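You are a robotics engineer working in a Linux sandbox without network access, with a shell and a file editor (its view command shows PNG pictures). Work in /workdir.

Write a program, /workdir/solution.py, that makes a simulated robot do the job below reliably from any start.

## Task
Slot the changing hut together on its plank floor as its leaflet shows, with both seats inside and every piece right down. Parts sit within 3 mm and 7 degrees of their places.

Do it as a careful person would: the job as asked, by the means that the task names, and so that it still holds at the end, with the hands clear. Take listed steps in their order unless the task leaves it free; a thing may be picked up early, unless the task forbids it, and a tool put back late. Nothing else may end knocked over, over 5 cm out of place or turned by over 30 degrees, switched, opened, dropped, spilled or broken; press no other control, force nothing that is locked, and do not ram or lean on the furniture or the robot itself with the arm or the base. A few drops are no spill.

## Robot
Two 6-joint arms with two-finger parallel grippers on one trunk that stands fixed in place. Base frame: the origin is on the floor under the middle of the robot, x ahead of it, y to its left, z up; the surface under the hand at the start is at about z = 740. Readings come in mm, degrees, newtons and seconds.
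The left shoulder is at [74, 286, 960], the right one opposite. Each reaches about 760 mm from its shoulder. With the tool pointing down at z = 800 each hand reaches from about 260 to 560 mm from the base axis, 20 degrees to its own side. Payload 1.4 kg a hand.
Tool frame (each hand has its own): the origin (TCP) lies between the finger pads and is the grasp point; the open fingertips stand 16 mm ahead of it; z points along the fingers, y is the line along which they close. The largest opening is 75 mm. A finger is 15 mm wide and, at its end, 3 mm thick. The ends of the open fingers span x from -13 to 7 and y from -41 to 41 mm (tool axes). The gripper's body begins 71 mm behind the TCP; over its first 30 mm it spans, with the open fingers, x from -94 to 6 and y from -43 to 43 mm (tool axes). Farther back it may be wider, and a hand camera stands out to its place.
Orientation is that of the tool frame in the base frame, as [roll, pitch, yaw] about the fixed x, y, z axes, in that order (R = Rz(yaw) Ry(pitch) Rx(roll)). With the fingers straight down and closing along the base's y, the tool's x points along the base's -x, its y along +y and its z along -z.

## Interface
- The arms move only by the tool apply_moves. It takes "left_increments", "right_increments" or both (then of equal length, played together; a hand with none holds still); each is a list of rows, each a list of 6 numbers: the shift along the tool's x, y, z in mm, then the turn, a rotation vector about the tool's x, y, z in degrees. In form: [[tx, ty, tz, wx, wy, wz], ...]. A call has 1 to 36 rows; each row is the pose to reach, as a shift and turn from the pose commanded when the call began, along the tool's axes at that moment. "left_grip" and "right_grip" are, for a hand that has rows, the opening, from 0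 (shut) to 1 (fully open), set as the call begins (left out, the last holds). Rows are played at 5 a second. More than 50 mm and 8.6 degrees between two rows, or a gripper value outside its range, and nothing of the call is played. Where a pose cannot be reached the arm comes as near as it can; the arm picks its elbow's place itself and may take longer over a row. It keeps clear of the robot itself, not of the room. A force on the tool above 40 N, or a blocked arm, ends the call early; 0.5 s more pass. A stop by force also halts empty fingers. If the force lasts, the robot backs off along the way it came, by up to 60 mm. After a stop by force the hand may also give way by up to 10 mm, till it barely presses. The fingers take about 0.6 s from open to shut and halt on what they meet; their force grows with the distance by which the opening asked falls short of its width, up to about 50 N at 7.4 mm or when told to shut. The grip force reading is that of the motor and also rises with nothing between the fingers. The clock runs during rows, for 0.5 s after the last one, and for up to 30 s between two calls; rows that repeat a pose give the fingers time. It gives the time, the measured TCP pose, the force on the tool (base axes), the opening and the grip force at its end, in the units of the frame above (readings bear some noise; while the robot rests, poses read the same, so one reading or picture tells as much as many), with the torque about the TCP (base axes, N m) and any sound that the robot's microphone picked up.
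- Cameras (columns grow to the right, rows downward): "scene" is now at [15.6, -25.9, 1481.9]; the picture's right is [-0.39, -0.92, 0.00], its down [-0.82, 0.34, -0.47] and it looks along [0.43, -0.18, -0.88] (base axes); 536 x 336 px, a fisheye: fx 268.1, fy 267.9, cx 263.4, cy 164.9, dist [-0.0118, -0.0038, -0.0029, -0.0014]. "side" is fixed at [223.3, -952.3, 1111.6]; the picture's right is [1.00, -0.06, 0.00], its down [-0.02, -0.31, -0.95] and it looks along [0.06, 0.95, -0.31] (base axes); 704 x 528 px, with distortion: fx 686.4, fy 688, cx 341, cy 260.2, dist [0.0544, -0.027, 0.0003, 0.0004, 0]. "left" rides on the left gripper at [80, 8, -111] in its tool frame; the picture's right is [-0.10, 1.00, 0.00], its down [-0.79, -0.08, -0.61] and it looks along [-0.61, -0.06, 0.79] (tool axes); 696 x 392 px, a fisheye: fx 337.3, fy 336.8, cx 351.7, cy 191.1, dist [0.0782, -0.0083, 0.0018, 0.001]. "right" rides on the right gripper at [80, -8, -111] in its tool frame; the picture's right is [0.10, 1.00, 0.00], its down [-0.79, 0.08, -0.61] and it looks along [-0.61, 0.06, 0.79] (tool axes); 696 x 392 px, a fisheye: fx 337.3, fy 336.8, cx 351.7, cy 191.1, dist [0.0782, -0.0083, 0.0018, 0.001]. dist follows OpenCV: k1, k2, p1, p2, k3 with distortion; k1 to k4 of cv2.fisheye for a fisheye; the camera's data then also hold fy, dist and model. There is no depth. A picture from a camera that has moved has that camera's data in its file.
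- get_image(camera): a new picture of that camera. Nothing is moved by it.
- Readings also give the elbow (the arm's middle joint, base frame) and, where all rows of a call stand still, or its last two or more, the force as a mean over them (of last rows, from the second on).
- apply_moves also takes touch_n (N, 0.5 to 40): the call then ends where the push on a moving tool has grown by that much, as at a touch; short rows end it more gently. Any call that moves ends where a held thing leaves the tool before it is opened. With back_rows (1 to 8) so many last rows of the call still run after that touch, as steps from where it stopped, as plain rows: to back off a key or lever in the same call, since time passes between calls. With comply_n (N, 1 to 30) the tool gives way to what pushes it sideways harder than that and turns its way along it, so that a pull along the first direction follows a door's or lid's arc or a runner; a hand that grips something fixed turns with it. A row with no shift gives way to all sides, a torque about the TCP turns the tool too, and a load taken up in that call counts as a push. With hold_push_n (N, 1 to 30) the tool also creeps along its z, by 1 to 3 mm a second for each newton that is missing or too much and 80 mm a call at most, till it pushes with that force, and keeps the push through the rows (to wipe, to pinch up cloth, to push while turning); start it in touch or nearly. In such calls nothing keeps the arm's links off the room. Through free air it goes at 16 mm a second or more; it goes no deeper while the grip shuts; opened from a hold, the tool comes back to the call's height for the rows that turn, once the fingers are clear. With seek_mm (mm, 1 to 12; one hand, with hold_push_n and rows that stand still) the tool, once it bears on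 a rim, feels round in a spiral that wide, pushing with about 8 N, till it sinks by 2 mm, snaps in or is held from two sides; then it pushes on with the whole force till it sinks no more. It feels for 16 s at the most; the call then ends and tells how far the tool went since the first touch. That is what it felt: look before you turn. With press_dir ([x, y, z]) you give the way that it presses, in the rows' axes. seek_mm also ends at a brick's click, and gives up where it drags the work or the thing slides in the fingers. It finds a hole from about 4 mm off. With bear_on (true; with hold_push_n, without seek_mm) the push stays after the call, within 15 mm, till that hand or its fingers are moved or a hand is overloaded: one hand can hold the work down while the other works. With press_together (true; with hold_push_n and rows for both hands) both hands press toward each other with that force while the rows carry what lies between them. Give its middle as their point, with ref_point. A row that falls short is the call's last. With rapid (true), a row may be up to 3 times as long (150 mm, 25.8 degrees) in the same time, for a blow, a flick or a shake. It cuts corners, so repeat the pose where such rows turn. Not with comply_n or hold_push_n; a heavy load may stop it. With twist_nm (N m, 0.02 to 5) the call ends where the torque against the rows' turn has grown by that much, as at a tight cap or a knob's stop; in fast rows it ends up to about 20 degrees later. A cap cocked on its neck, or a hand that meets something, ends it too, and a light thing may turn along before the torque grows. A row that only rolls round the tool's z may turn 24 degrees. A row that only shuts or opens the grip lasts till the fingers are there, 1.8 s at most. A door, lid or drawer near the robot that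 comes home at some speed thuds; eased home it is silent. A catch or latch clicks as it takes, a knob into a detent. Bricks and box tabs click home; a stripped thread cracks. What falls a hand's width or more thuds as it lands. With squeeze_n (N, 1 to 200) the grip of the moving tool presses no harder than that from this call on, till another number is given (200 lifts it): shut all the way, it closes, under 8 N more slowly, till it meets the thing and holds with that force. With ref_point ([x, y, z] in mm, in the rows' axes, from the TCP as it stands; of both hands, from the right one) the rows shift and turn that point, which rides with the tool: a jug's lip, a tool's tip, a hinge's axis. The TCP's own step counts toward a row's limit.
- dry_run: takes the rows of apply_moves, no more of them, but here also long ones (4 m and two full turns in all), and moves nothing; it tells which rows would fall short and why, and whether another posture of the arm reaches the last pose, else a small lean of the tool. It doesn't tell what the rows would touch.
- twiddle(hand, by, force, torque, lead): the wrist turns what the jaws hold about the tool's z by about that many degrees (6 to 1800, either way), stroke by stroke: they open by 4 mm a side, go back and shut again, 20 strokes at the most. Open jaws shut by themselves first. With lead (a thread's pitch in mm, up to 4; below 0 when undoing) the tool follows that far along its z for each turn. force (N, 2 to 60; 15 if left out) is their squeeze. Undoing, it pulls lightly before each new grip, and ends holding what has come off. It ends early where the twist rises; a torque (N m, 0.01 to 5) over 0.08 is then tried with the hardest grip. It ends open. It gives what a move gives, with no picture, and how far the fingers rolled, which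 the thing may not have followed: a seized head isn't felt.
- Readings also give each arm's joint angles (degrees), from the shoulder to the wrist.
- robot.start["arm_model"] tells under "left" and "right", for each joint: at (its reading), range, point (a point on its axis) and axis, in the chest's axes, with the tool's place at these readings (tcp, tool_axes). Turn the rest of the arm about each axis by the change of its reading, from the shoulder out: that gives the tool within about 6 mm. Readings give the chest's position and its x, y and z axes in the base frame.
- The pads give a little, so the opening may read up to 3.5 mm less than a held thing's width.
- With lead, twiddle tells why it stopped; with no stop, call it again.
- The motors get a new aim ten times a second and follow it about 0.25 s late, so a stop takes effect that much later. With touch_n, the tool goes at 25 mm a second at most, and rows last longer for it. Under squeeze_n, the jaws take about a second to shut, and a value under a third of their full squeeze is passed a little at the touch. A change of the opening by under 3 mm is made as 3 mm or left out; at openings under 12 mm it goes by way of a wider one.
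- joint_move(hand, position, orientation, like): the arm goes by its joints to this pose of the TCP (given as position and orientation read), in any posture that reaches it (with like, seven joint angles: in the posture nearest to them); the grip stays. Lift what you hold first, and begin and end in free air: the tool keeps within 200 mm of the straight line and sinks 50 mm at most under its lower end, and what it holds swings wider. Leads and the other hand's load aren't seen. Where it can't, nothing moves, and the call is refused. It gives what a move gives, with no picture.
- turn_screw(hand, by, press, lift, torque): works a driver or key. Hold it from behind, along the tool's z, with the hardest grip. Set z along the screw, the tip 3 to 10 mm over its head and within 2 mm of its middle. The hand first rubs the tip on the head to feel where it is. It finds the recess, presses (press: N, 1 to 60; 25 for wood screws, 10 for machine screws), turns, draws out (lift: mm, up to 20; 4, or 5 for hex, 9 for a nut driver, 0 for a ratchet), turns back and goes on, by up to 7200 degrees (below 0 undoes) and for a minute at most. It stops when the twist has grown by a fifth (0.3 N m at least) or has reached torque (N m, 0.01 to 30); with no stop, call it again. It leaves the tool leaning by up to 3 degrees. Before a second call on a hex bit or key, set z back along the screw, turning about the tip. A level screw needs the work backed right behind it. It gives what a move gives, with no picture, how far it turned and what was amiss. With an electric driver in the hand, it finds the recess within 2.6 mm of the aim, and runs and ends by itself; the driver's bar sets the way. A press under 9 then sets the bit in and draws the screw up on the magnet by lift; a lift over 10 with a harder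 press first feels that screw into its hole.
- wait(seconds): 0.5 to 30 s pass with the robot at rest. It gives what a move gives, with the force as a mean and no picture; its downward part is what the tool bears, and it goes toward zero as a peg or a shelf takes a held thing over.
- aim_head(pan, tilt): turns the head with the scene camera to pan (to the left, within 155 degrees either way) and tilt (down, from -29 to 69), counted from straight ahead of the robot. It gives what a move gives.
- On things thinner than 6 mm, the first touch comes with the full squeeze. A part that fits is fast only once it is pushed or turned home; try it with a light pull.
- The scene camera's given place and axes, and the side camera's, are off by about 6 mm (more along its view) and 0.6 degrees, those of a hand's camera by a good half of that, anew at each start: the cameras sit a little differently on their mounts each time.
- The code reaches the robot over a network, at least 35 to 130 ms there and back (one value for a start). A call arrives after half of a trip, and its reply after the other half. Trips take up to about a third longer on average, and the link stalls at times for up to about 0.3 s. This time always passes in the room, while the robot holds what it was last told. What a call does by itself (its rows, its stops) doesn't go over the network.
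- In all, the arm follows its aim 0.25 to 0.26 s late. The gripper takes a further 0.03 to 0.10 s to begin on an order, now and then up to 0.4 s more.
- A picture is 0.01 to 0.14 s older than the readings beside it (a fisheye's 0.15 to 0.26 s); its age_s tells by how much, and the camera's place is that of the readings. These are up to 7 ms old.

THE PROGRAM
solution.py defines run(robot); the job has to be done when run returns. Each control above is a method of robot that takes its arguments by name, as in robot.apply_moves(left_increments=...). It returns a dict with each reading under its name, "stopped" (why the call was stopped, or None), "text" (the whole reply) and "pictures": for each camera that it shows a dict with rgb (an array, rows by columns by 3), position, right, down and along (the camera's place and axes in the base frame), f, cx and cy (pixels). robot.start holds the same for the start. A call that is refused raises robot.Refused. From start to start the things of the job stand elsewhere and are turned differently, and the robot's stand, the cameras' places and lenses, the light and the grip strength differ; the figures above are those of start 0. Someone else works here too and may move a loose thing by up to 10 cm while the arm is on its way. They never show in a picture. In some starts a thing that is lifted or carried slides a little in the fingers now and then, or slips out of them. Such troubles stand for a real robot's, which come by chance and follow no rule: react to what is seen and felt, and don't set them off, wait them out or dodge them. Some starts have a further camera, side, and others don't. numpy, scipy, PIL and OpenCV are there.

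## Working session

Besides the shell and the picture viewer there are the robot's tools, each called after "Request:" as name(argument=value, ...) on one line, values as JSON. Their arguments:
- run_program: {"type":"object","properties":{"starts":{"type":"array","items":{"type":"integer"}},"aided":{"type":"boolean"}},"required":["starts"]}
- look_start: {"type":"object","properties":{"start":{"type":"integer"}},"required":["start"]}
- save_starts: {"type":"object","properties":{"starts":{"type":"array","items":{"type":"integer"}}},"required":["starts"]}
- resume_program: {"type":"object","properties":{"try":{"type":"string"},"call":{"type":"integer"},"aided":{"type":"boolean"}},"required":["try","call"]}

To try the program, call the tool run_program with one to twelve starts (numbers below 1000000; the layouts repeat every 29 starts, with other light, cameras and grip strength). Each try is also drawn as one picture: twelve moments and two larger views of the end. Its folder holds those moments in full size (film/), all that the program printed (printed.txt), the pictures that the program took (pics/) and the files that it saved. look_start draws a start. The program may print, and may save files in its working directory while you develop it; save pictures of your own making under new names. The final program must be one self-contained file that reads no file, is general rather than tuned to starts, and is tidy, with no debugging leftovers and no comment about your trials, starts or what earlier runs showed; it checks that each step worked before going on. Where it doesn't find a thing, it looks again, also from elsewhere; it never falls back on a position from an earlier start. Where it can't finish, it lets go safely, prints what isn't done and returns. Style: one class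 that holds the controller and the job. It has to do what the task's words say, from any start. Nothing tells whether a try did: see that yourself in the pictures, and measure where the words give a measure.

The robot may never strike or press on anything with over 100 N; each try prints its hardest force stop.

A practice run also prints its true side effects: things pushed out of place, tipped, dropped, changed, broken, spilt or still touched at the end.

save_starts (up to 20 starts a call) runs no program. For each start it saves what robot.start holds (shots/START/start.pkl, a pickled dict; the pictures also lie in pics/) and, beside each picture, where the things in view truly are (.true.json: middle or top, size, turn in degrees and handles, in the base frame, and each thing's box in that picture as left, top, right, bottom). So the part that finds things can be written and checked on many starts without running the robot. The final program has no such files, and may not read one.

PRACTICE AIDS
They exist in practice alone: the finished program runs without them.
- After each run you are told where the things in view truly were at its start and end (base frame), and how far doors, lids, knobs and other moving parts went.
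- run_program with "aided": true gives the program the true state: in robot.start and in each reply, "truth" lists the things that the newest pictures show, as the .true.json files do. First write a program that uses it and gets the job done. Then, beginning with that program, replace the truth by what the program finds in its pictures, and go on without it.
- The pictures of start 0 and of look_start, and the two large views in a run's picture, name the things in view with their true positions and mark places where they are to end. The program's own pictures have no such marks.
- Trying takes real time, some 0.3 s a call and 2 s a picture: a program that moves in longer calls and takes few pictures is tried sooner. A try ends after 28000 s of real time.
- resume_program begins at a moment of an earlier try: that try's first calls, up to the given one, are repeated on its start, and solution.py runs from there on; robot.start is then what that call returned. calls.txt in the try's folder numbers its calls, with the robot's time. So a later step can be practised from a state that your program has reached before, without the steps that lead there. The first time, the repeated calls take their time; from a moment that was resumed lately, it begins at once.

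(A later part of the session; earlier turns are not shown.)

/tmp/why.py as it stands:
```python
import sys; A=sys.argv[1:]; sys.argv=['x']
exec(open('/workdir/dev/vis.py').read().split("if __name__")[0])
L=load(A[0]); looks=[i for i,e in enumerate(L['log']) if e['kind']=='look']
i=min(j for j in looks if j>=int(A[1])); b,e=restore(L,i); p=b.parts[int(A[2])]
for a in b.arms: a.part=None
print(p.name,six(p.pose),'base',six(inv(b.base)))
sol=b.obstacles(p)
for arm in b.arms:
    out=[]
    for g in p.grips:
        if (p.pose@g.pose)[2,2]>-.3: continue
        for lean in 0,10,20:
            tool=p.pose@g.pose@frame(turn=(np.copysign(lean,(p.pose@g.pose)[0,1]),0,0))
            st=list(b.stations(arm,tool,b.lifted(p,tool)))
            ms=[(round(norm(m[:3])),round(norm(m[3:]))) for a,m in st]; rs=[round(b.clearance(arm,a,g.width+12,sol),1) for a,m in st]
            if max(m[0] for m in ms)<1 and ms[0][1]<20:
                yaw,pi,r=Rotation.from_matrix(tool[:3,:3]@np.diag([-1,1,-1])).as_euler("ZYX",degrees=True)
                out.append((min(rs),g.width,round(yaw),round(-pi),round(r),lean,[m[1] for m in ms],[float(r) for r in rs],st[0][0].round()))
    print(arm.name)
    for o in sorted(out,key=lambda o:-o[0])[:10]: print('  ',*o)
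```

```bash
cd /workdir; cat > dev/t.sh <<'E'
#!/bin/sh
# t.sh RUN T0 T1 [DROP]: a compact trace between two sim times
awk -v a=$2 -v b=$3 '{t=substr($0,2,5)+0} t>=a&&t<=b' /workdir/runs/$1/trace.txt | grep -v -E "opening|${4:-vantage|route}" | sed -E 's/^\[ *([0-9]+)\|[ 0-9]*\]/\1/; s/  +/ /g; s/\[ /[/g; s/ ([lr]\??) ([0-9.\/,R]+) \[[^]]*\]/ \1 \2/g; s/ F \[[^]]*\]//; s/ \([0-9.]+s\)//; s/-0\.0/0/g; s/\b0\.0\b/0/g; s/\b0\././g' | cut -c1-${5:-190}
E
grep -E "PLAN|TROUBLE" runs/018_start69/trace.txt | head -4 | cut -c1-150; dev/t.sh 018_start69 100 175; python3 /tmp/why.py 018_start69 41 2 | head -24 | cut -c1-150
```

```text
[   35| 103] PLAN c14 seat left final=True cost 4.5 w46 from [-164.2 -211.8   22.7] y39 p-15 r0 to [53.0 35.1 25.6] y0 p-15 r0 (14.7s)
[  108| 195] PLAN c39 seat right final=False cost 2.0 w20 from [-164.5 -368.7   18.6] y-51 p-5 r-0 to [-59.5   6.5  35.0] y-179 p-5 r12 (6.2s)
[  144| 241] TROUBLE The seat: the fingers missed it.
[  154| 287] TROUBLE The seat: no hand can take it to its place.
101 glide c36 e44 off [-3.0 .6 -7.3]
101 look#31 c38 r 1.00/224,.99/994 l .98/331,.95/1325 | .94/102 moved [.1 .1 -.4 0 -.1 -.2] togoal [.1 -.5 .7 -.8 -.4 -.2]
108 DONE seat 77 floor [-.5 -.5 0 0 0 .1]
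108 PLAN c39 seat right final=False cost 2.0 w20 from [-164.5 -368.7 18.6] y-51 p-5 r-0 to [-59.5 6.5 35.0] y-179 p-5 r12
124 look#36 c43 r 1.00/274,.00/0 | .99/77 moved [-.3 0 -.3 -.5 -.2 -.3] togoal [-128.4 -345.9 -91.3 6.4 -14.1 128.2]
127 glide c44 e145 off [-1.5 .6 -.6]
128 !! 45 None ["right hand out of reach, approached as far as the arm can: row 1 (row 1: the arm would meet the robot's body; short by 3.0 mm and 1.0 degrees)"]
129 shake c46 e145 off [0 0 0]
130 !! 47 None ["right hand out of reach, approached as far as the arm can: row 1 (row 1: the arm would meet the robot's body; short by 7.0 mm and 1.0 degrees)"]
130 shake c48 e145 off [0 0 0]
131 !! 49 None ["right hand out of reach, approached as far as the arm can: row 1 (row 1: the arm would meet the robot's body; short by 9.0 mm and 2.0 degrees)"]
132 shake c50 e145 off [0 0 0]
133 !! 51 None ["right hand out of reach, approached as far as the arm can: row 1 (row 1: the arm would meet the robot's body; short by 9.0 mm and 2.0 degrees)"]
134 shake c52 e145 off [0 0 0]
134 !! 53 None ["right hand out of reach, approached as far as the arm can: row 1 (row 1: the arm would meet the robot's body; short by 9.0 mm and 2.0 degrees)"]
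135 shake c54 e145 off [0 0 0]
138 shut c55 gap 3.7
139 shut c56 gap 2.7
144 glide c59 e135 off [.5 .1 0]
144 TROUBLE The seat: the fingers missed it.
144 FIND seat
149 look#55 c62 r 1.00/149,1.00/290 | .03/31 moved [0 0 0 0 0 0] togoal [-128.5 -346.0 -91.4 6.4 -14.1 128.2]
149 spot seat False
154 look#58 c65 r .98/420,.99/565 | .22/59 moved [0 0 0 0 0 0] togoal [-128.4 -346.4 -91.4 6.3 -14.1 128.3]
154 spot seat [-182.5 -364.1 -13.7 -38.8 -96.6 105.4]
154 TROUBLE The seat: no hand can take it to its place.
154 TROUBLE The seat: no hand can take it to its place.
154 TROUBLE The seat: no hand can take it to its place.
154 TROUBLE The seat: no hand can take it to its place.
154 FAILED seat
154 PLAN c65 gable left final=True cost 0 w3 from [60.0 170.0 88.0] y0 p10 r0 to [30.0 -70.1 90.0] y0 p10 r0
seat [-173.2 -358.2  -15.7   -0.1   -0.6  129.0] base [357.3  70.5 764.0  -0.0  -0.1   0.4]
left
   -4.6 46 39 -25 0 0 [4, 4, 4] [-4.6, 5.4, 20.0] [ 68.0  80.0  27.0  60.0  65.0 110.0]
   -5.8 46 39 -20 10 10 [15, 16, 18] [-5.800000190734863, 7.3, 18.2] [ 68.0  80.0  27.0  61.0  67.0 113.0]
   -6.0 46 39 -25 0 0 [4, 4, 4] [-6.0, 3.4, 18.4] [ 68.0  81.0  27.0  59.0  66.0 111.0]
   -6.8 46 39 -20 0 0 [6, 6, 6] [-6.800000190734863, 3.7, 12.9] [ 69.0  79.0  27.0  61.0  70.0 111.0]
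   -7.0 46 39 -20 10 10 [15, 16, 18] [-7.0, 6.0, 16.6] [ 68.0  80.0  27.0  60.0  67.0 113.0]
   -8.2 46 39 -20 0 0 [6, 6, 6] [-8.199999809265137, -1.0, 11.4] [ 69.0  80.0  27.0  60.0  70.0 112.0]
   -9.2 46 39 -25 10 10 [14, 15, 16] [-9.2, -0.5, 25.1] [ 67.0  81.0  27.0  60.0  63.0 112.0]
   -9.7 46 39 -15 10 10 [16, 18, 20] [-9.699999809265137, -1.7999999523162842, 12.5] [ 69.0  79.0  27.0  61.0  72.0 114.0]
   -10.8 46 39 -15 10 10 [16, 18, 19] [-10.800000190734863, -2.799999952316284, 10.4] [ 69.0  80.0  27.0  61.0  72.0 114.0]
   -10.9 46 39 -25 10 10 [14, 15, 16] [-10.9, -2.5, 20.6] [ 67.0  81.0  27.0  59.0  63.0 112.0]
right
   5.7 20 -51 -5 -20 20 [0, 0, 0] [5.7, 15.0, 28.7] [ -2.0  16.0 145.0  36.0 100.0  47.0]
   1.5 20 -51 -10 -20 20 [0, 0, 0] [1.5, 7.0, 20.3] [ -5.0  20.0 142.0  38.0  97.0  44.0]
   -2.0 20 -51 -15 -20 20 [0, 0, 0] [-2.0, 9.0, 19.3] [ -4.0  22.0 142.0  40.0  94.0  43.0]
   -2.0 20 -51 0 -20 20 [0, 0, 0] [-2.0, 17.5, 27.5] [  1.0  13.0 147.0  34.0 103.0  51.0]
   -2.1 20 -51 -20 -19 20 [0, 0, 0] [-2.0999999046325684, 2.8, 11.6] [ -6.0  26.0 139.0  42.0  92.0  39.0]
   -2.2 20 -51 -25 -19 20 [0, 0, 0] [-2.200000047683716, -2.2, 1.8] [ -8.0  30.0 136.0  45.0  90.0  36.0]
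   -2.9 20 -51 -15 -20 20 [0, 0, 0] [-2.9, -1.5, 12.2] [ -7.0  24.0 139.0  41.0  95.0  40.0]
   -3.4 20 -51 -10 -20 20 [0, 0, 0] [-3.4000000953674316, 13.1, 24.7] [ -2.0  18.0 144.0  38.0  96.0  46.0]
   -3.4 46 39 -20 10 10 [0, 0, 0] [-3.4000000953674316, 10.7, 23.1] [ 14.0  22.0 140.0  39.0  90.0 -25.0]
   -3.5 46 39 -20 20 20 [0, 0, 0] [-3.5, 9.2, 27.1] [  7.0  28.0 137.0  42.0  83.0 -32.0]
```

```bash
cd /workdir; ls dev dev/src; wc -l dev/src/*; cat dev/src/00_head* dev/src/05_kit* dev/src/07_pieces* dev/src/10_job*
```

```text
dev:
base0.py
build.sh
camlib.py
e1.py
e2.py
e3.py
e4.py
e5.py
e6.py
e7.py
e8.py
e9.py
final.py
joints.py
mock.py
mockall.sh
plot.py
reach.py
seats.py
sheet.py
src
src_v1
src_v2
src_v3
src_v4
src_v5
sub.py
sum.py
t.sh
tr.sh
trace.py
vis.py

dev/src:
00_head.py
05_kit.py
07_pieces.py
10_job.py
15_arms.py
17_plan.py
20_vision.py
25_seeing.py
90_run.py
  116 dev/src/00_head.py
  209 dev/src/05_kit.py
   80 dev/src/07_pieces.py
  293 dev/src/10_job.py
  195 dev/src/15_arms.py
  212 dev/src/17_plan.py
  244 dev/src/20_vision.py
  217 dev/src/25_seeing.py
    3 dev/src/90_run.py
 1569 total
"""Slots the changing hut together on its plank floor.

The program carries a drawing of the kit. It renders that drawing for a camera
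and fits the edges to the picture, which gives the true place of the hand and of
each piece. Lengths are in mm and angles in degrees. Poses are 4 x 4 matrices in
the work board's frame (origin in the middle of the plank floor's top as it lies at
first, x to its back, z up) unless they are called readings, which are in the
robot's base frame.
"""
from contextlib import contextmanager, suppress
from itertools import product
from types import SimpleNamespace as Record

import cv2
import numpy as np
from scipy.spatial import ConvexHull
from scipy.spatial.distance import cdist
from scipy.spatial.transform import Rotation

inv = np.linalg.inv
norm = np.linalg.norm

JOINTS = [0, 1, 3, 4, 5, 6]                         # the readings that belong to real joints
FRICTION = np.array([.45, .33, .9, .75, .8, .74])   # how far each joint trails its command
DRAG = np.array([0, .115, 0, .3, 0, 0])             # and how much further for each unit of its load
NEUTRAL = np.array([20., 20, 95, 60, 90, 0])
PARKED = np.array([-35., -15, 105, 65, 90, 0])
SAME = np.eye(4)
LIFT = 28                                           # how far a piece is lifted before it is carried
EASY_REACH = 575                                    # how far ahead a hand can hold a wall without leaning
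Trouble = RuntimeError                              # a step did not work, and has to be tried again


# ------------------------------------------------------------------- poses

def frame(at=(0, 0, 0), turn=(0, 0, 0)):
    """The pose with this origin and this rotation vector."""
    pose = np.eye(4)
    pose[:3, :3] = cv2.Rodrigues(np.radians(np.asarray(turn, float)))[0]
    pose[:3, 3] = at
    return pose


def six(pose):
    """A pose as its origin and rotation vector."""
    return np.concatenate([pose[:3, 3], np.degrees(cv2.Rodrigues(pose[:3, :3])[0][:, 0])])


def difference(pose, other):
    """The shift and turn that lead from one pose to the other, along the board's axes."""
    step = six(other @ inv(pose))
    step[:3] = other[:3, 3] - pose[:3, 3]
    return step


def displaced(pose, step):
    """The pose after a shift and turn along the board's axes."""
    return frame(pose[:3, 3] + step[:3], step[3:]) @ frame(-pose[:3, 3]) @ pose


def nudged(pose, step):
    """The pose after a shift and turn along its own axes."""
    return pose @ frame(step[:3], step[3:])


def raised(pose, height):
    return frame((0, 0, height)) @ pose


def withdrawn(tool):
    return tool @ frame((0, 0, -60))


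def apply(pose, points):
    return np.asarray(points) @ pose[:3, :3].T + pose[:3, 3]


def flat(x, y, z, yaw=0):
    return frame((x, y, z), (0, 0, yaw))


def between(path, marks, places):
    """The rows of a path, which lie at these marks, interpolated at other places."""
    return np.stack([np.interp(places, marks, column) for column in np.transpose(path)], 1)


def cross(a, b):
    return a[..., [1, 2, 0]] * b[..., [2, 0, 1]] - a[..., [2, 0, 1]] * b[..., [1, 2, 0]]


def twists(axes, points, at):
    """The shift and turn at a place for one degree about each axis, as columns."""
    return np.vstack([np.radians(cross(axes, at - points)).T, axes.T])


def hand_pose(at, yaw=0, pitch=0, roll=0):
    """A tool pointing down, then rolled, pitched forward and yawed."""
    return frame(at, (0, 0, yaw)) @ frame(turn=(0, -pitch, 0)) @ frame(turn=(roll, 0, 0)) @ frame(turn=(0, 180, 0))


def project(lens, points):
    """Pixels of points that are given in a fisheye camera's frame."""
    radius = np.hypot(points[..., 0], points[..., 1]) + 1e-9
    angle = np.arctan2(radius, points[..., 2])
    scale = angle * np.polyval(lens.poly, np.minimum(angle, 1.4) ** 2) / radius
    return points[..., :2] * scale[..., None] * lens.focal + lens.centre


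def unproject(lens, pixels):
    """Rays with z = 1 through pixels of a fisheye camera."""
    plane = (np.asarray(pixels, float) - lens.centre) / lens.focal
    radius = norm(plane, axis=-1) + 1e-9
    angles = np.linspace(0, 1.4, 3000)
    angle = np.interp(radius, angles * np.polyval(lens.poly, angles ** 2), angles)
    return np.concatenate([plane * (np.tan(angle) / radius)[..., None], np.ones_like(radius)[..., None]], -1)


# ------------------------------------------------------------------ shapes

WOOD, PLANK, SEAM, TABLE = (210, 170, 110), (215, 180, 115), (165, 130, 80), (205, 160, 105)
GREY, CREAM, WHITE, BLACK = (190, 193, 188), (220, 208, 182), (228, 222, 215), (42, 42, 42)
TEAL, YELLOW, NAVY, GREEN = (45, 145, 128), (245, 180, 30), (28, 38, 50), (45, 110, 40)
PINK, PURPLE, RED, ORANGE = (215, 95, 135), (130, 70, 170), (195, 38, 32), (240, 115, 40)
SLOT_WALL, SLOT_BED = (60, 42, 22), (110, 88, 55)
PALETTE = [WOOD, TABLE, GREY, CREAM, BLACK, TEAL, YELLOW, GREEN, PINK, PURPLE, RED, ORANGE]

GROUND = [(-900, 900, -1200, 1200, -90, -22, TABLE), (-180, 140, -360, 360, -22, -16, GREY),
          (-150, 120, 145, 335, -16, -2, WOOD), (55, 128, -340, -150, -16, -2, WOOD)]
BEAM = (-80, 161, -435, 435, 790, 860)              # the robot's shoulder beam, shoulders and mast, in its base frame
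TRUNK = [BEAM, (20, 105, 255, 345, 860, 1000), (20, 105, -345, -255, 860, 1000), (-120, 15, -75, 75, 860, 1600)]


def face(corners, colour, outward):
    """A convex face. With no colour it is an opening in what was drawn before."""
    corners = np.array(corners, float)
    normal = np.cross(corners, np.roll(corners, -1, 0)).sum(0)
    if norm(normal) < 1e-6:
        return []
    if normal @ outward < 0:
        corners, normal = corners[::-1], -normal
    return [(corners, normal / norm(normal), colour)]


def tube(ring, other, colour, sign=1):
    """The faces between two convex rings; with sign -1 they are seen from inside."""
    ring, other = np.array(ring, float), np.array(other, float)
    middle = (ring.mean(0) + other.mean(0)) / 2
    quads = [np.array([ring[i - 1], ring[i], other[i], other[i - 1]]) for i in range(len(ring))]
    return [f for quad in quads for f in face(quad, colour, sign * (quad.mean(0) - middle))]


def solid(ring, other, colour):
    along = np.mean(other, 0) - np.mean(ring, 0)
    return tube(ring, other, colour) + face(ring, colour, -along) + face(other, colour, along)


def oblong(x0, x1, y0, y1, z):
    return [(x0, y0, z), (x1, y0, z), (x1, y1, z), (x0, y1, z)]


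def box(x0, x1, y0, y1, z0, z1, colour):
    return solid(oblong(x0, x1, y0, y1, z0), oblong(x0, x1, y0, y1, z1), colour)


def circle(x, y, z, radius, count=16):
    return [(x + radius * np.cos(a), y + radius * np.sin(a), z) for a in np.arange(count) * 2 * np.pi / count]


def pit(mouth, throat, depth):
    """A blind hole whose mouth narrows to its throat."""
    bed = np.array(throat) * (1, 1, 0) + (0, 0, mouth[0][2] - depth)
    return (face(mouth, None, (0, 0, 1)) + tube(mouth, throat, WOOD, -1) + tube(throat, bed, SLOT_WALL, -1)
            + face(bed, SLOT_BED, (0, 0, 1)))


def slot(x, y, z, size_x, size_y, lead=1.2, depth=11):
    a, b = size_x / 2, size_y / 2
    return pit(oblong(x - a - lead, x + a + lead, y - b - lead, y + b + lead, z),
               oblong(x - a, x + a, y - b, y + b, z - 2), depth)


def round_hole(x, y, z, radius, depth):
    return pit(circle(x, y, z, radius + 1.2), circle(x, y, z - 2, radius), depth)


def plate(bottom, top, colours, rim, stripe=1000):
    """A 3 mm plate in the x-z plane, from the right halves of its lower and upper outline."""
    bottom, top = (np.array([(-x, z) for x, z in half[::-1]] + half, float) for half in (bottom, top))
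    cuts = [x for x in (np.arange(-9, 9) + .5) * stripe if abs(x) < top[-1, 0]]
    cuts = np.unique(np.round(np.r_[bottom[:, 0], top[:, 0], cuts], 3))
    faces = []
    for a, b in zip(cuts, cuts[1:]):
        corners = [(x, np.interp(x + inward, *line.T)) for x, inward, line in
                   ((a, 1e-4, bottom), (b, -1e-4, bottom), (b, -1e-4, top), (a, 1e-4, top))]
        colour = colours[round((a + b) / 2 / stripe) % len(colours)]
        for side in (-1, 1):
            faces += face([(x, 1.5 * side, z) for x, z in corners], colour, (0, side, 0))
    outline = np.vstack([bottom, top[::-1]])
    for (x0, z0), (x1, z1) in zip(outline, np.roll(outline, -1, 0)):
        faces += face([(x0, -1.5, z0), (x1, -1.5, z1), (x1, 1.5, z1), (x0, 1.5, z0)], rim, (z1 - z0, 0, x0 - x1))
    return faces


def painted(corners, colour, layer):
    """A patch of paint on both sides of a plate; corners are (x, z, ...)."""
    return [f for side in (-1, 1)
            for f in face([(c[0], side * (1.5 + .02 * layer), c[1]) for c in corners], colour, (0, side, 0))]


def porthole(z, radius, ring):
    return painted(circle(0, z, 0, ring), CREAM, 1) + painted(circle(0, z, 0, radius), NAVY, 2)


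def tab(half, width):
    return [(half - 2, -10), (half, -7), (half, 0), (width, 0)]


def gable_faces():
    top = [(0, 108), (36, 83.1), (38.2, 72), (38.2, 38), (41.8, 38), (41.8, 72), (44, 77.5), (52, 72)]
    return plate(tab(25, 52), top, (CREAM, TEAL), CREAM, 10.4) + porthole(70, 8.2, 11)


def wall_faces(colours, doorway):
    notch = [(-4.5, 0), (-1.9, 7), (-1.9, 38), (1.9, 38), (1.9, 7), (4.5, 0)]
    bottom = notch[3:] + doorway + [(70 + x, z) for x, z in notch] + [(83, 0)]
    return plate(bottom, [(83, 76)], colours, CREAM, 10.4)


def door_faces(colour):
    return (plate(tab(11, 16), [(16, 56)], (colour,), CREAM) + porthole(42, 6, 8)
            + painted(oblong(-12, 12, 4, 25.5, 0), CREAM, 1) + painted(oblong(-11.2, 11.2, 4.8, 24.7, 0), colour, 2))


def fence_faces():
    top = [(x + dx, z) for x in (0, 12, 24) for dx, z in ((-4, 19), (-4, 28), (0, 34), (4, 28), (4, 19))]
    return plate(tab(18, 28), top[2:-1], (CREAM,), CREAM)


def seat_faces():
    return box(-18, 18, -8, 8, 0, 24, WOOD) + box(-23, 23, -10, 10, 24, 28, ORANGE)


def roof_faces():
    faces = box(-75, 75, -7, 7, 45, 61, WHITE) + round_hole(0, 0, 61, 3.3, 14)
    for side in (-1, 1):
        section = [(0, 42.5), (side * 61.3, 0), (side * 63, 2.5), (0, 46.1)]
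        faces += solid([(-88, y, z) for y, z in section], [(88, y, z) for y, z in section], RED)
        end = [(0, 42.5), (-26, 24.5), (26, 24.5)]
        faces += solid([(side * 73, y, z) for y, z in end], [(side * 76, y, z) for y, z in end], RED)
    return faces


def flag_faces():
    pennant = [(3, 44), (30, 53), (3, 62)]
    return (solid(circle(0, 0, 0, 3, 10), circle(0, 0, 62, 3, 10), WOOD)
            + solid([(x, -.5, z) for x, z in pennant], [(x, .5, z) for x, z in pennant], GREEN))


def floor_faces():
    faces = box(-95, 95, -110, 110, -16, 0, PLANK)
    for x in range(-84, 85, 12):
        faces += face(oblong(x - .3, x + .3, -110, 110, .02), SEAM, (0, 0, 1))
    for side in (-1, 1):
        faces += (slot(30, 70 * side, 0, 50.6, 3.6) + slot(-31, 53 * side, 0, 22.6, 3.6)
                  + slot(-83, 72 * side, 0, 3.6, 36.6) + slot(50, 35 * side, 0, 16.6, 36.6))
    return faces + slot(30, 0, 0, 50.6, 3.6)


def board_faces():
    """The work board with its two racks."""
    slots = ([(60, y, 50.6, 3.6) for y in (170, 220, 270)] + [(-55, y, 22.6, 3.6) for y in (170, 220)]
             + [(-135, y, 3.6, 36.6) for y in (180, 270)] + [(x, -245, 3.6, 167) for x in (68, 115)])
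    return ([f for *extent, colour in GROUND[1:] for f in box(*extent, colour)]
            + [f for x, y, *size in slots for f in slot(x, y, -2, *size)] + round_hole(-55, 290, -2, 3.3, 13))


def finger_faces(side):
    """One finger in the tool's frame, with its pad at y = 0."""
    sections = [(16, -6, 0, 3), (8, -14, 0, 3.8), (-14, -36, 1.5, 8.5), (-47, -90, 5, 23), (-61, -94, 4, 24.5)]
    rings = [oblong(back, 6, side * inner, side * outer, z) for z, back, inner, outer in sections]
    return [f for a, b in zip(rings, rings[1:]) for f in solid(a, b, BLACK)]


def palm_blocks():
    """The gripper's body, the wrist and the hand camera in the tool's frame."""
    return [box(-94, 6, -52, 52, -90, -61, BLACK), box(-74, -14, -30, 30, -205, -90, BLACK),
            box(-14, 76, -10, 10, -128, -120, BLACK), box(74, 104, -22, 22, -138, -104, BLACK)]


def hull(points):
    """The planes of the convex hull of points."""
    return np.unique(ConvexHull(np.reshape(points, (-1, 3))).equations.round(4), axis=0)


def block(x0, x1, y0, y1, z0, z1):
    return hull(list(product((x0, x1), (y0, y1), (z0, z1))))


def skin(faces, spacing):
    """Points all over the faces."""
    points = []
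    for corners, _, _ in faces:
        for triangle in (corners[[0, i - 1, i]] for i in range(2, len(corners))):
            count = int(2 * np.ptp(triangle, axis=0).max() / spacing) + 1
            a, b = np.tril_indices(count + 1)
            points.append(np.stack([count - a, a - b, b], 1) @ triangle / count)
    points = np.vstack(points)
    points = points[np.argsort(-norm(points - points.mean(0), axis=1))]
    return points[np.unique(np.floor(points / spacing), axis=0, return_index=True)[1]]


def shape(faces):
    """Faces packed for drawing."""
    rims = [(c[:, None] + (np.roll(c, -1, 0) - c)[:, None] * np.arange(4)[:, None] / 4).reshape(-1, 3)
            for c, _, _ in faces]
    return Record(rims=np.vstack(rims), starts=np.cumsum([0] + [len(r) for r in rims]),
                  normals=np.array([n for _, n, _ in faces]), opening=[c is None for _, _, c in faces],
                  colours=np.array([c or BLACK for _, _, c in faces], float), planes=hull(np.vstack(rims)))


def body(mesh, pose, weight=0., masks=False):
    """A thing in the drawing. Its edges count with weight; one that masks hides the edges near its outline."""
    return Record(shape=mesh, pose=pose, weight=weight, masks=masks, score=0, count=0)


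# ------------------------------------------------------------------ pieces

def grips_at(spots, width, best_pitch):
    """Ways to hold a piece across its y at these (x, z, cost), from either end and at many pitches."""
    return [Record(pose=hand_pose((x, 0, z), yaw, pitch), width=width, cost=cost + abs(pitch - best_pitch) / 15)
            for (x, z, cost), yaw, pitch in product(spots, (0, 180), range(-30, 71, 5))]


def seat_grips():
    """A seat is held across its top or, which also serves for a tipped one, by the ends of its top."""
    lengthwise = [Record(pose=hand_pose((0, 0, 26), yaw, pitch) @ frame((0, 0, -back)), width=46,
< truncated lines 392-440 >
                 ("plain wall", (CREAM, TEAL), [], 115, 70),
                 ("doorway wall", (WHITE, YELLOW), [(19, 0), (19, 58), (51, 58), (51, 0)], 68, -10))]
    corner = [(0, 46, 0), (-7, 48, .3), (-11, 52, .8), (-12, 57, 1.5), (-16, 55, 2.5)]
    doors = [piece(name, door_faces(colour), colour, flat(-55, rack, -2), [flat(-31, y, 0)], grips_at(corner, 3, 20),
                   floor_slot, away=15, stops=[[flat(-31, -y, 0)]] * (y < 0))
             for name, colour, rack, y in (("purple door", PURPLE, 220, -53), ("pink door", PINK, 170, 53))]
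    fences = [piece("fence", fence_faces(), CREAM, flat(-135, rack, -2, 90), [flat(-83, y, 0, 90)],
                    grips_at([(0, 24, 0)], 3, 10), floor_slot, stops=[[flat(-83, -y, 0, 90)]] * (y < 0))
              for rack, y in ((180, -72), (270, 72))]
    roof = piece("roof", roof_faces(), RED, None, [flat(30, .7, 65.5, yaw) for yaw in (90, -90)],
                 grips_at([(x, 61.5, abs(x) / 20) for x in range(-60, 61, 20)], 14, 10), [(19, 11, 6, 0)],
                 lies=[SAME], trust=1, give=3, play=True, slack=(2, 4.5))
    droop = frame(turn=(0, 3.5, 0))     # the flag rests leaning toward its pennant
    flag = piece("flag", flag_faces(), GREEN, flat(-55, 290, -14.5, 90) @ droop, [flat(30, 0, 114, -90) @ droop],
                 grips_at([(0, 38, 0), (0, 48, 1)], 6, 20), [(13, 6, 3, 3)],
                 host=roof, swivel=2, play=True, slack=(2.6, 3.5),
                 stops=[[flat(-55, 290, -14.5, -90)], [flat(30, 0, 114, turn - 90) for turn in (40, -40, 80, -80)]])
    return [floor] + seats + gables + walls + doors + fences + [roof, flag]


class HutBuilder:
    """The controller for both arms, and the job."""

    def __init__(self, robot):
        self.robot = robot
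        self.lenses = {}
        self.base = flat(-435, 30, -762)                # the robot's base frame; a guess until the board is found
        self.lost = False                               # the last look did not show the board where it was thought to be
        self.board, self.beam = body(shape(board_faces()), SAME), body(shape(box(*BEAM, BLACK)), self.base, masks=True)
        self.finger = {side: shape(finger_faces(side)) for side in (-1, 1)}
        self.finger_skin = {side: skin(finger_faces(side), 4) for side in (-1, 1)}
        self.palm, self.palm_skin = [shape(faces) for faces in palm_blocks()], skin(sum(palm_blocks(), []), 10)
        self.parts = leaflet_steps()
        self.floor, *self.steps = self.parts
        self.arms = [self.arm_of(name) for name in ("left", "right")]

    # ------------------------------------------------------------- the job

    def build(self):
        """Goes through the leaflet, and again for any piece that a later one has disturbed."""
        try:
            for arm in self.arms:
                self.follow(arm, list(np.linspace(arm.aim, PARKED, 20)), 28)
            self.get_bearings()
            self.draw_nearer()
            for part in self.steps * 3:
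                self.install(part)
        except Trouble as trouble:
            print(f"Stopped: {trouble}.")
        for arm in self.arms:
            with suppress(Trouble):
                self.travel(arm, PARKED)
        undone = [part.name for part in self.steps if not self.sits(part)]
        print(f"Not in place: {', '.join(undone)}." if undone else "The hut is built.")

    def get_bearings(self):
        """Finds the work board, and how each free hand and its camera truly lie."""
        for arm in self.arms:
            self.travel(arm, PARKED)
        self.find_board()
        for arm, side in zip(self.arms, (1, -1)):
            if arm.part:
                continue
            for angles in self.lookouts(arm, np.array([-60, 130 * side, 0]), side * np.array([-20, -50, 0]), (10, 30)):
                self.travel(arm, angles)
                if not arm.mounted:
                    self.find_camera(arm)
                if arm.mounted and self.look([arm])[0].found:
                    break
            else:
                raise Trouble(f"the {arm.name} hand's camera does not show the work board")

    def draw_nearer(self):
        """If the back wall's rack is out of easy reach, draws the board's end a little nearer by the wall in front."""
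        arm, (back, front) = self.arms[1], [part for part in self.steps if part.name.endswith("wall")]
        way = min((inv(self.base) @ back.pose)[0, 3] - EASY_REACH, 50)
        if way < 15:
            return
        self.survey()
        moves = [self.taking(arm, front, front.pose, grip, self.obstacles(front)) for grip in grips_at([(0, 50, 0)], 3, 20)]
        if not any(moves):
            return
        move = min(filter(None, moves), key=lambda move: move.cost)
        with suppress(Trouble):
            self.grasp(move)
            start = aim = arm.tool
            for _ in range(5):
                rest = way + difference(start, arm.tool)[0]
                if rest > 4:
                    aim = frame((-min(rest, 30), 0, 0)) @ aim
                    self.glide(arm, aim)
        if arm.part:
            self.base = self.beam.pose = frame(-difference(start, arm.tool)[:3]) @ self.base
            self.let_go(move)
        front.pose, front.seen = move.source, False
        self.get_bearings()

    def install(self, part):
        """Takes one piece to its place in the hut, unless it sits there, and tries again after any trouble."""
        move = None
        for _ in range(16):
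            try:
                self.survey()
                if not self.holder(part):
                    if self.sits(part):
                        return
                    move = self.plan(part)
                    self.pick(move)
                self.put(move)
            except Trouble as trouble:
                print(f"The {part.name}: {trouble}.")
                part.troubles.append(str(trouble))
                hopeless = part.troubles.count(str(trouble)) >= 4
                if self.lost:
                    with suppress(Trouble):
                        self.get_bearings()
                if move:
                    self.recover(move, hopeless or len(part.troubles) % 2 == 0)
                if hopeless:
                    break
        if self.holder(part):
            self.recover(move, True)
        if not self.sits(part):
            raise Trouble(f"the {part.name} would not go in")

    def holder(self, part):
        return next((arm for arm in self.arms if arm.part is part), None)

    def recover(self, move, put_back):
        """Counts a trouble against the grip, feels whether the piece is still held, and may return it to where it was."""
        arm, part = move.arm, move.part
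        move.grip.cost += 1.5
        with suppress(Trouble):
            if arm.part:
                self.fingers(arm, 0)
                if arm.gap < .8:
                    arm.part, part.seen = None, False
            if arm.part and put_back:
                self.put(Record(arm=arm, part=part, grip=move.grip, goal=move.source))
        with suppress(Trouble):
            if arm.part and put_back:
                self.let_go(move)

    def check_scene(self):
        if self.lost or not self.floor.seen:
            raise Trouble("the work board or the plank floor has moved")

    def grasp(self, move):
        """Looks at the piece from close by and takes hold of it, gently at first."""
        arm, part, grip = move.arm, move.part, move.grip
        self.fingers(arm, self.opening(arm, part, grip, move.postures[0]))
        self.travel(arm, move.postures[2])
        self.look([arm], part, (3, 3, 1.5, 1, 1, 3) if part.loose else (.3, .3, .3, 1.5, part.swivel, part.swivel))
        self.check_scene()
        if part.loose and not part.seen or norm(difference(move.source, part.pose)) > 12:
            raise Trouble("it is no longer where it was seen")
        try:
            self.reach(arm, part.pose @ move.approach)
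            for force in 7, 200:
                self.fingers(arm, 0, squeeze_n=force)
            if not max(.8, grip.width - 4) < arm.gap < grip.width + 2:
                raise Trouble("the fingers missed it")
        except Trouble:
            part.seen = False
            self.let_go(move)
            raise
        arm.part, arm.hold = part, self.squared(inv(arm.tool) @ part.pose, inv(grip.pose))

    def pick(self, move):
        """Takes hold of the piece and lifts it, unless it only has to be set right."""
        self.grasp(move)
        if not self.over(move.part, move.goal):
            self.lift(move.arm, self.lifted(move.part, move.arm.tool))

    @staticmethod
    def squared(hold, planned):
        """How a piece lies in the hand once the pads have pressed it into their middle plane."""
        step = difference(planned, hold)
        return displaced(planned, step * (1, 0, 1, 0, 1, 0))

    def lift(self, arm, goal):
        """Raises the tool from where it truly is to the goal, and wiggles it if its piece sticks."""
        self.relax(arm)
        self.glide(arm, goal)
        for more in 0, 6, 12, 18:
            if arm.tool[2, 3] > goal[2, 3] - 10:
                return
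            self.shake(arm, [arm.aim, self.solve(arm, raised(goal, more), arm.aim)[0]], 2)
        raise Trouble("it sticks")

    @staticmethod
    def over(part, goal):
        """Whether a piece is so near its place that it can be brought there in a straight line."""
        miss = difference(goal, part.pose)
        return norm(miss[:2]) < 25 and norm(miss[3:]) < 15

    @staticmethod
    def miss(part, goal):
        """How far a piece's feet are beside their place, and how far the highest is over it."""
        misses = apply(part.pose, part.feet) - apply(goal, part.feet)
        return Record(beside=norm(misses[:, :2].mean(0)), height=misses[:, 2].max())

    @contextmanager
    def watched(self, move):
        """Has the free hand look on, if there is room for it, and gives the hands whose cameras see the work."""
        watcher, path = self.other(move.arm), self.way_to_watch(move)
        if path is None:
            yield [move.arm]
            return
        try:
            self.fingers(watcher, 75)
            self.follow(watcher, path, 28)
            yield [watcher, move.arm]
        finally:
            self.follow(watcher, path[np.abs(np.array(path) - watcher.aim).max(1).argmin()::-1], 28)

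    def put(self, move):
        """Carries the piece over its place, sinks it home, lets go and looks how it sits."""
        arm, part, goal = move.arm, move.part, move.goal
        final = any(goal is place for place in part.goals)
        if not self.over(part, goal):
            posture = self.solve(arm, goal, NEUTRAL, arm.hold)[0]
            self.travel(arm, self.solve(arm, self.hover(part, goal), posture, arm.hold)[0])
        with self.watched(move) as eyes:
            self.check_hold(eyes, part)
            self.check_scene()
            self.sink(arm, goal, eyes)
            if part.play and final:
                self.centre(arm, goal, eyes)
            self.let_go(move)
            part.loose = bool(part.lies) and not final
            if part.host and final:
                self.look(eyes, part.host, (1, 1, 1, .5, .5, .5))
            self.look(eyes, part, (1, 1, 1.5, 2.5, 2.5, 1 + 2 * part.swivel))
        for guest in self.steps:
            if guest.host is part and self.over(guest, guest.goals[0]):
                guest.seen = False
        if final and not self.sits(part):
            raise Trouble("it does not sit right")

    def check_hold(self, eyes, part, improve=True):
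        """Finds how the piece lies in the fingers."""
        for scale in 1, 3:
            self.look(eyes, part, (3 * scale, .5, 3 * scale, part.swivel, 2.5 * scale, part.swivel), improve)
            if part.seen:
                return

    def sink(self, arm, goal, eyes):
        """Works the held piece through each of its guides, feeling for one that it has missed, and presses it home."""
        part = arm.part

        def work(places, swings):
            path = [arm.aim]
            for x, y, z in places:
                path.append(self.solve(arm, raised(goal @ frame((x, y, 0)), z), path[-1], arm.hold)[0])
            self.shake(arm, path, swings)

        def press(height, swings):
            work([(0, 0, height)], swings)
            self.check_hold(eyes, part, False)
            return self.miss(part, goal)

        miss = self.miss(part, goal)
        for top, through, *sway in part.guides:
            for attempt in range(7):
                if miss.height < through and miss.beside < 6:
                    break
                if miss.height < top + 3:
                    self.lift(arm, raised(arm.tool, top + 5 - miss.height))
                if attempt == 6:
                    self.glide(arm, self.hover(part, goal), arm.hold)
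                    raise Trouble("it does not slip in")
                self.glide(arm, raised(goal, top + 5), arm.hold)
                if attempt:
                    self.check_hold(eyes, part)
                    turns = np.linspace(0, 2 * np.pi, 17)[1:, None] * (1, 2) * (-1) ** attempt
                    work(np.c_[sway * np.sin(turns), np.linspace(top - 1, top - 9, 16)], 12)
                miss = press(through - 10, 2 if attempt else 4)
        for depth in 6, 6, 9, 12:
            tips = apply(arm.tool, [(-6, 0, 16), (6, 0, 16)])[:, 2].min() - self.ground(*arm.tool[:2, 3])
            if min(miss.height, tips) < 1.5:
                break
            before, miss = miss, press(max(miss.height - 30, -depth), 4)
            if before.height - .4 < miss.height < 2.6:
                break

    def centre(self, arm, goal, eyes):
        """Centres a piece that has play in its place, aiming beyond it by some of what the arm has fallen short."""
        part, aim = arm.part, raised(goal, .5)
        for share in 0, .6, .5, .4, .4:
            miss = difference(part.pose, goal)
            if norm(miss[:2]) < 1.2 and abs(miss[5]) < 1.5:
                return
            aim = displaced(aim, share * miss * (1, 1, 0, 0, 0, 1))
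            self.shake(arm, [arm.aim, self.solve(arm, aim, arm.aim, arm.hold)[0]], 2)
            self.check_hold(eyes, part, False)

    def let_go(self, move):
        """Eases the arm, opens the fingers and draws them straight back."""
        arm = move.arm
        self.relax(arm)
        self.fingers(arm, self.opening(arm, move.part, move.grip, arm.angles), squeeze_n=200)
        arm.part = None
        self.glide(arm, withdrawn(arm.tool))

    def sits(self, part):
        """Whether a piece was seen right down in its place. In its slot it may lean by as much as the slot lets it."""
        for goal in part.goals * part.seen:
            miss, turn = self.miss(part, goal), difference(goal, part.pose)[3:]
            if np.less((miss.beside, abs(turn[2]), abs(miss.height), norm(turn[:2])), (*part.slack, 3, 7.5)).all():
                return True
        return False
```

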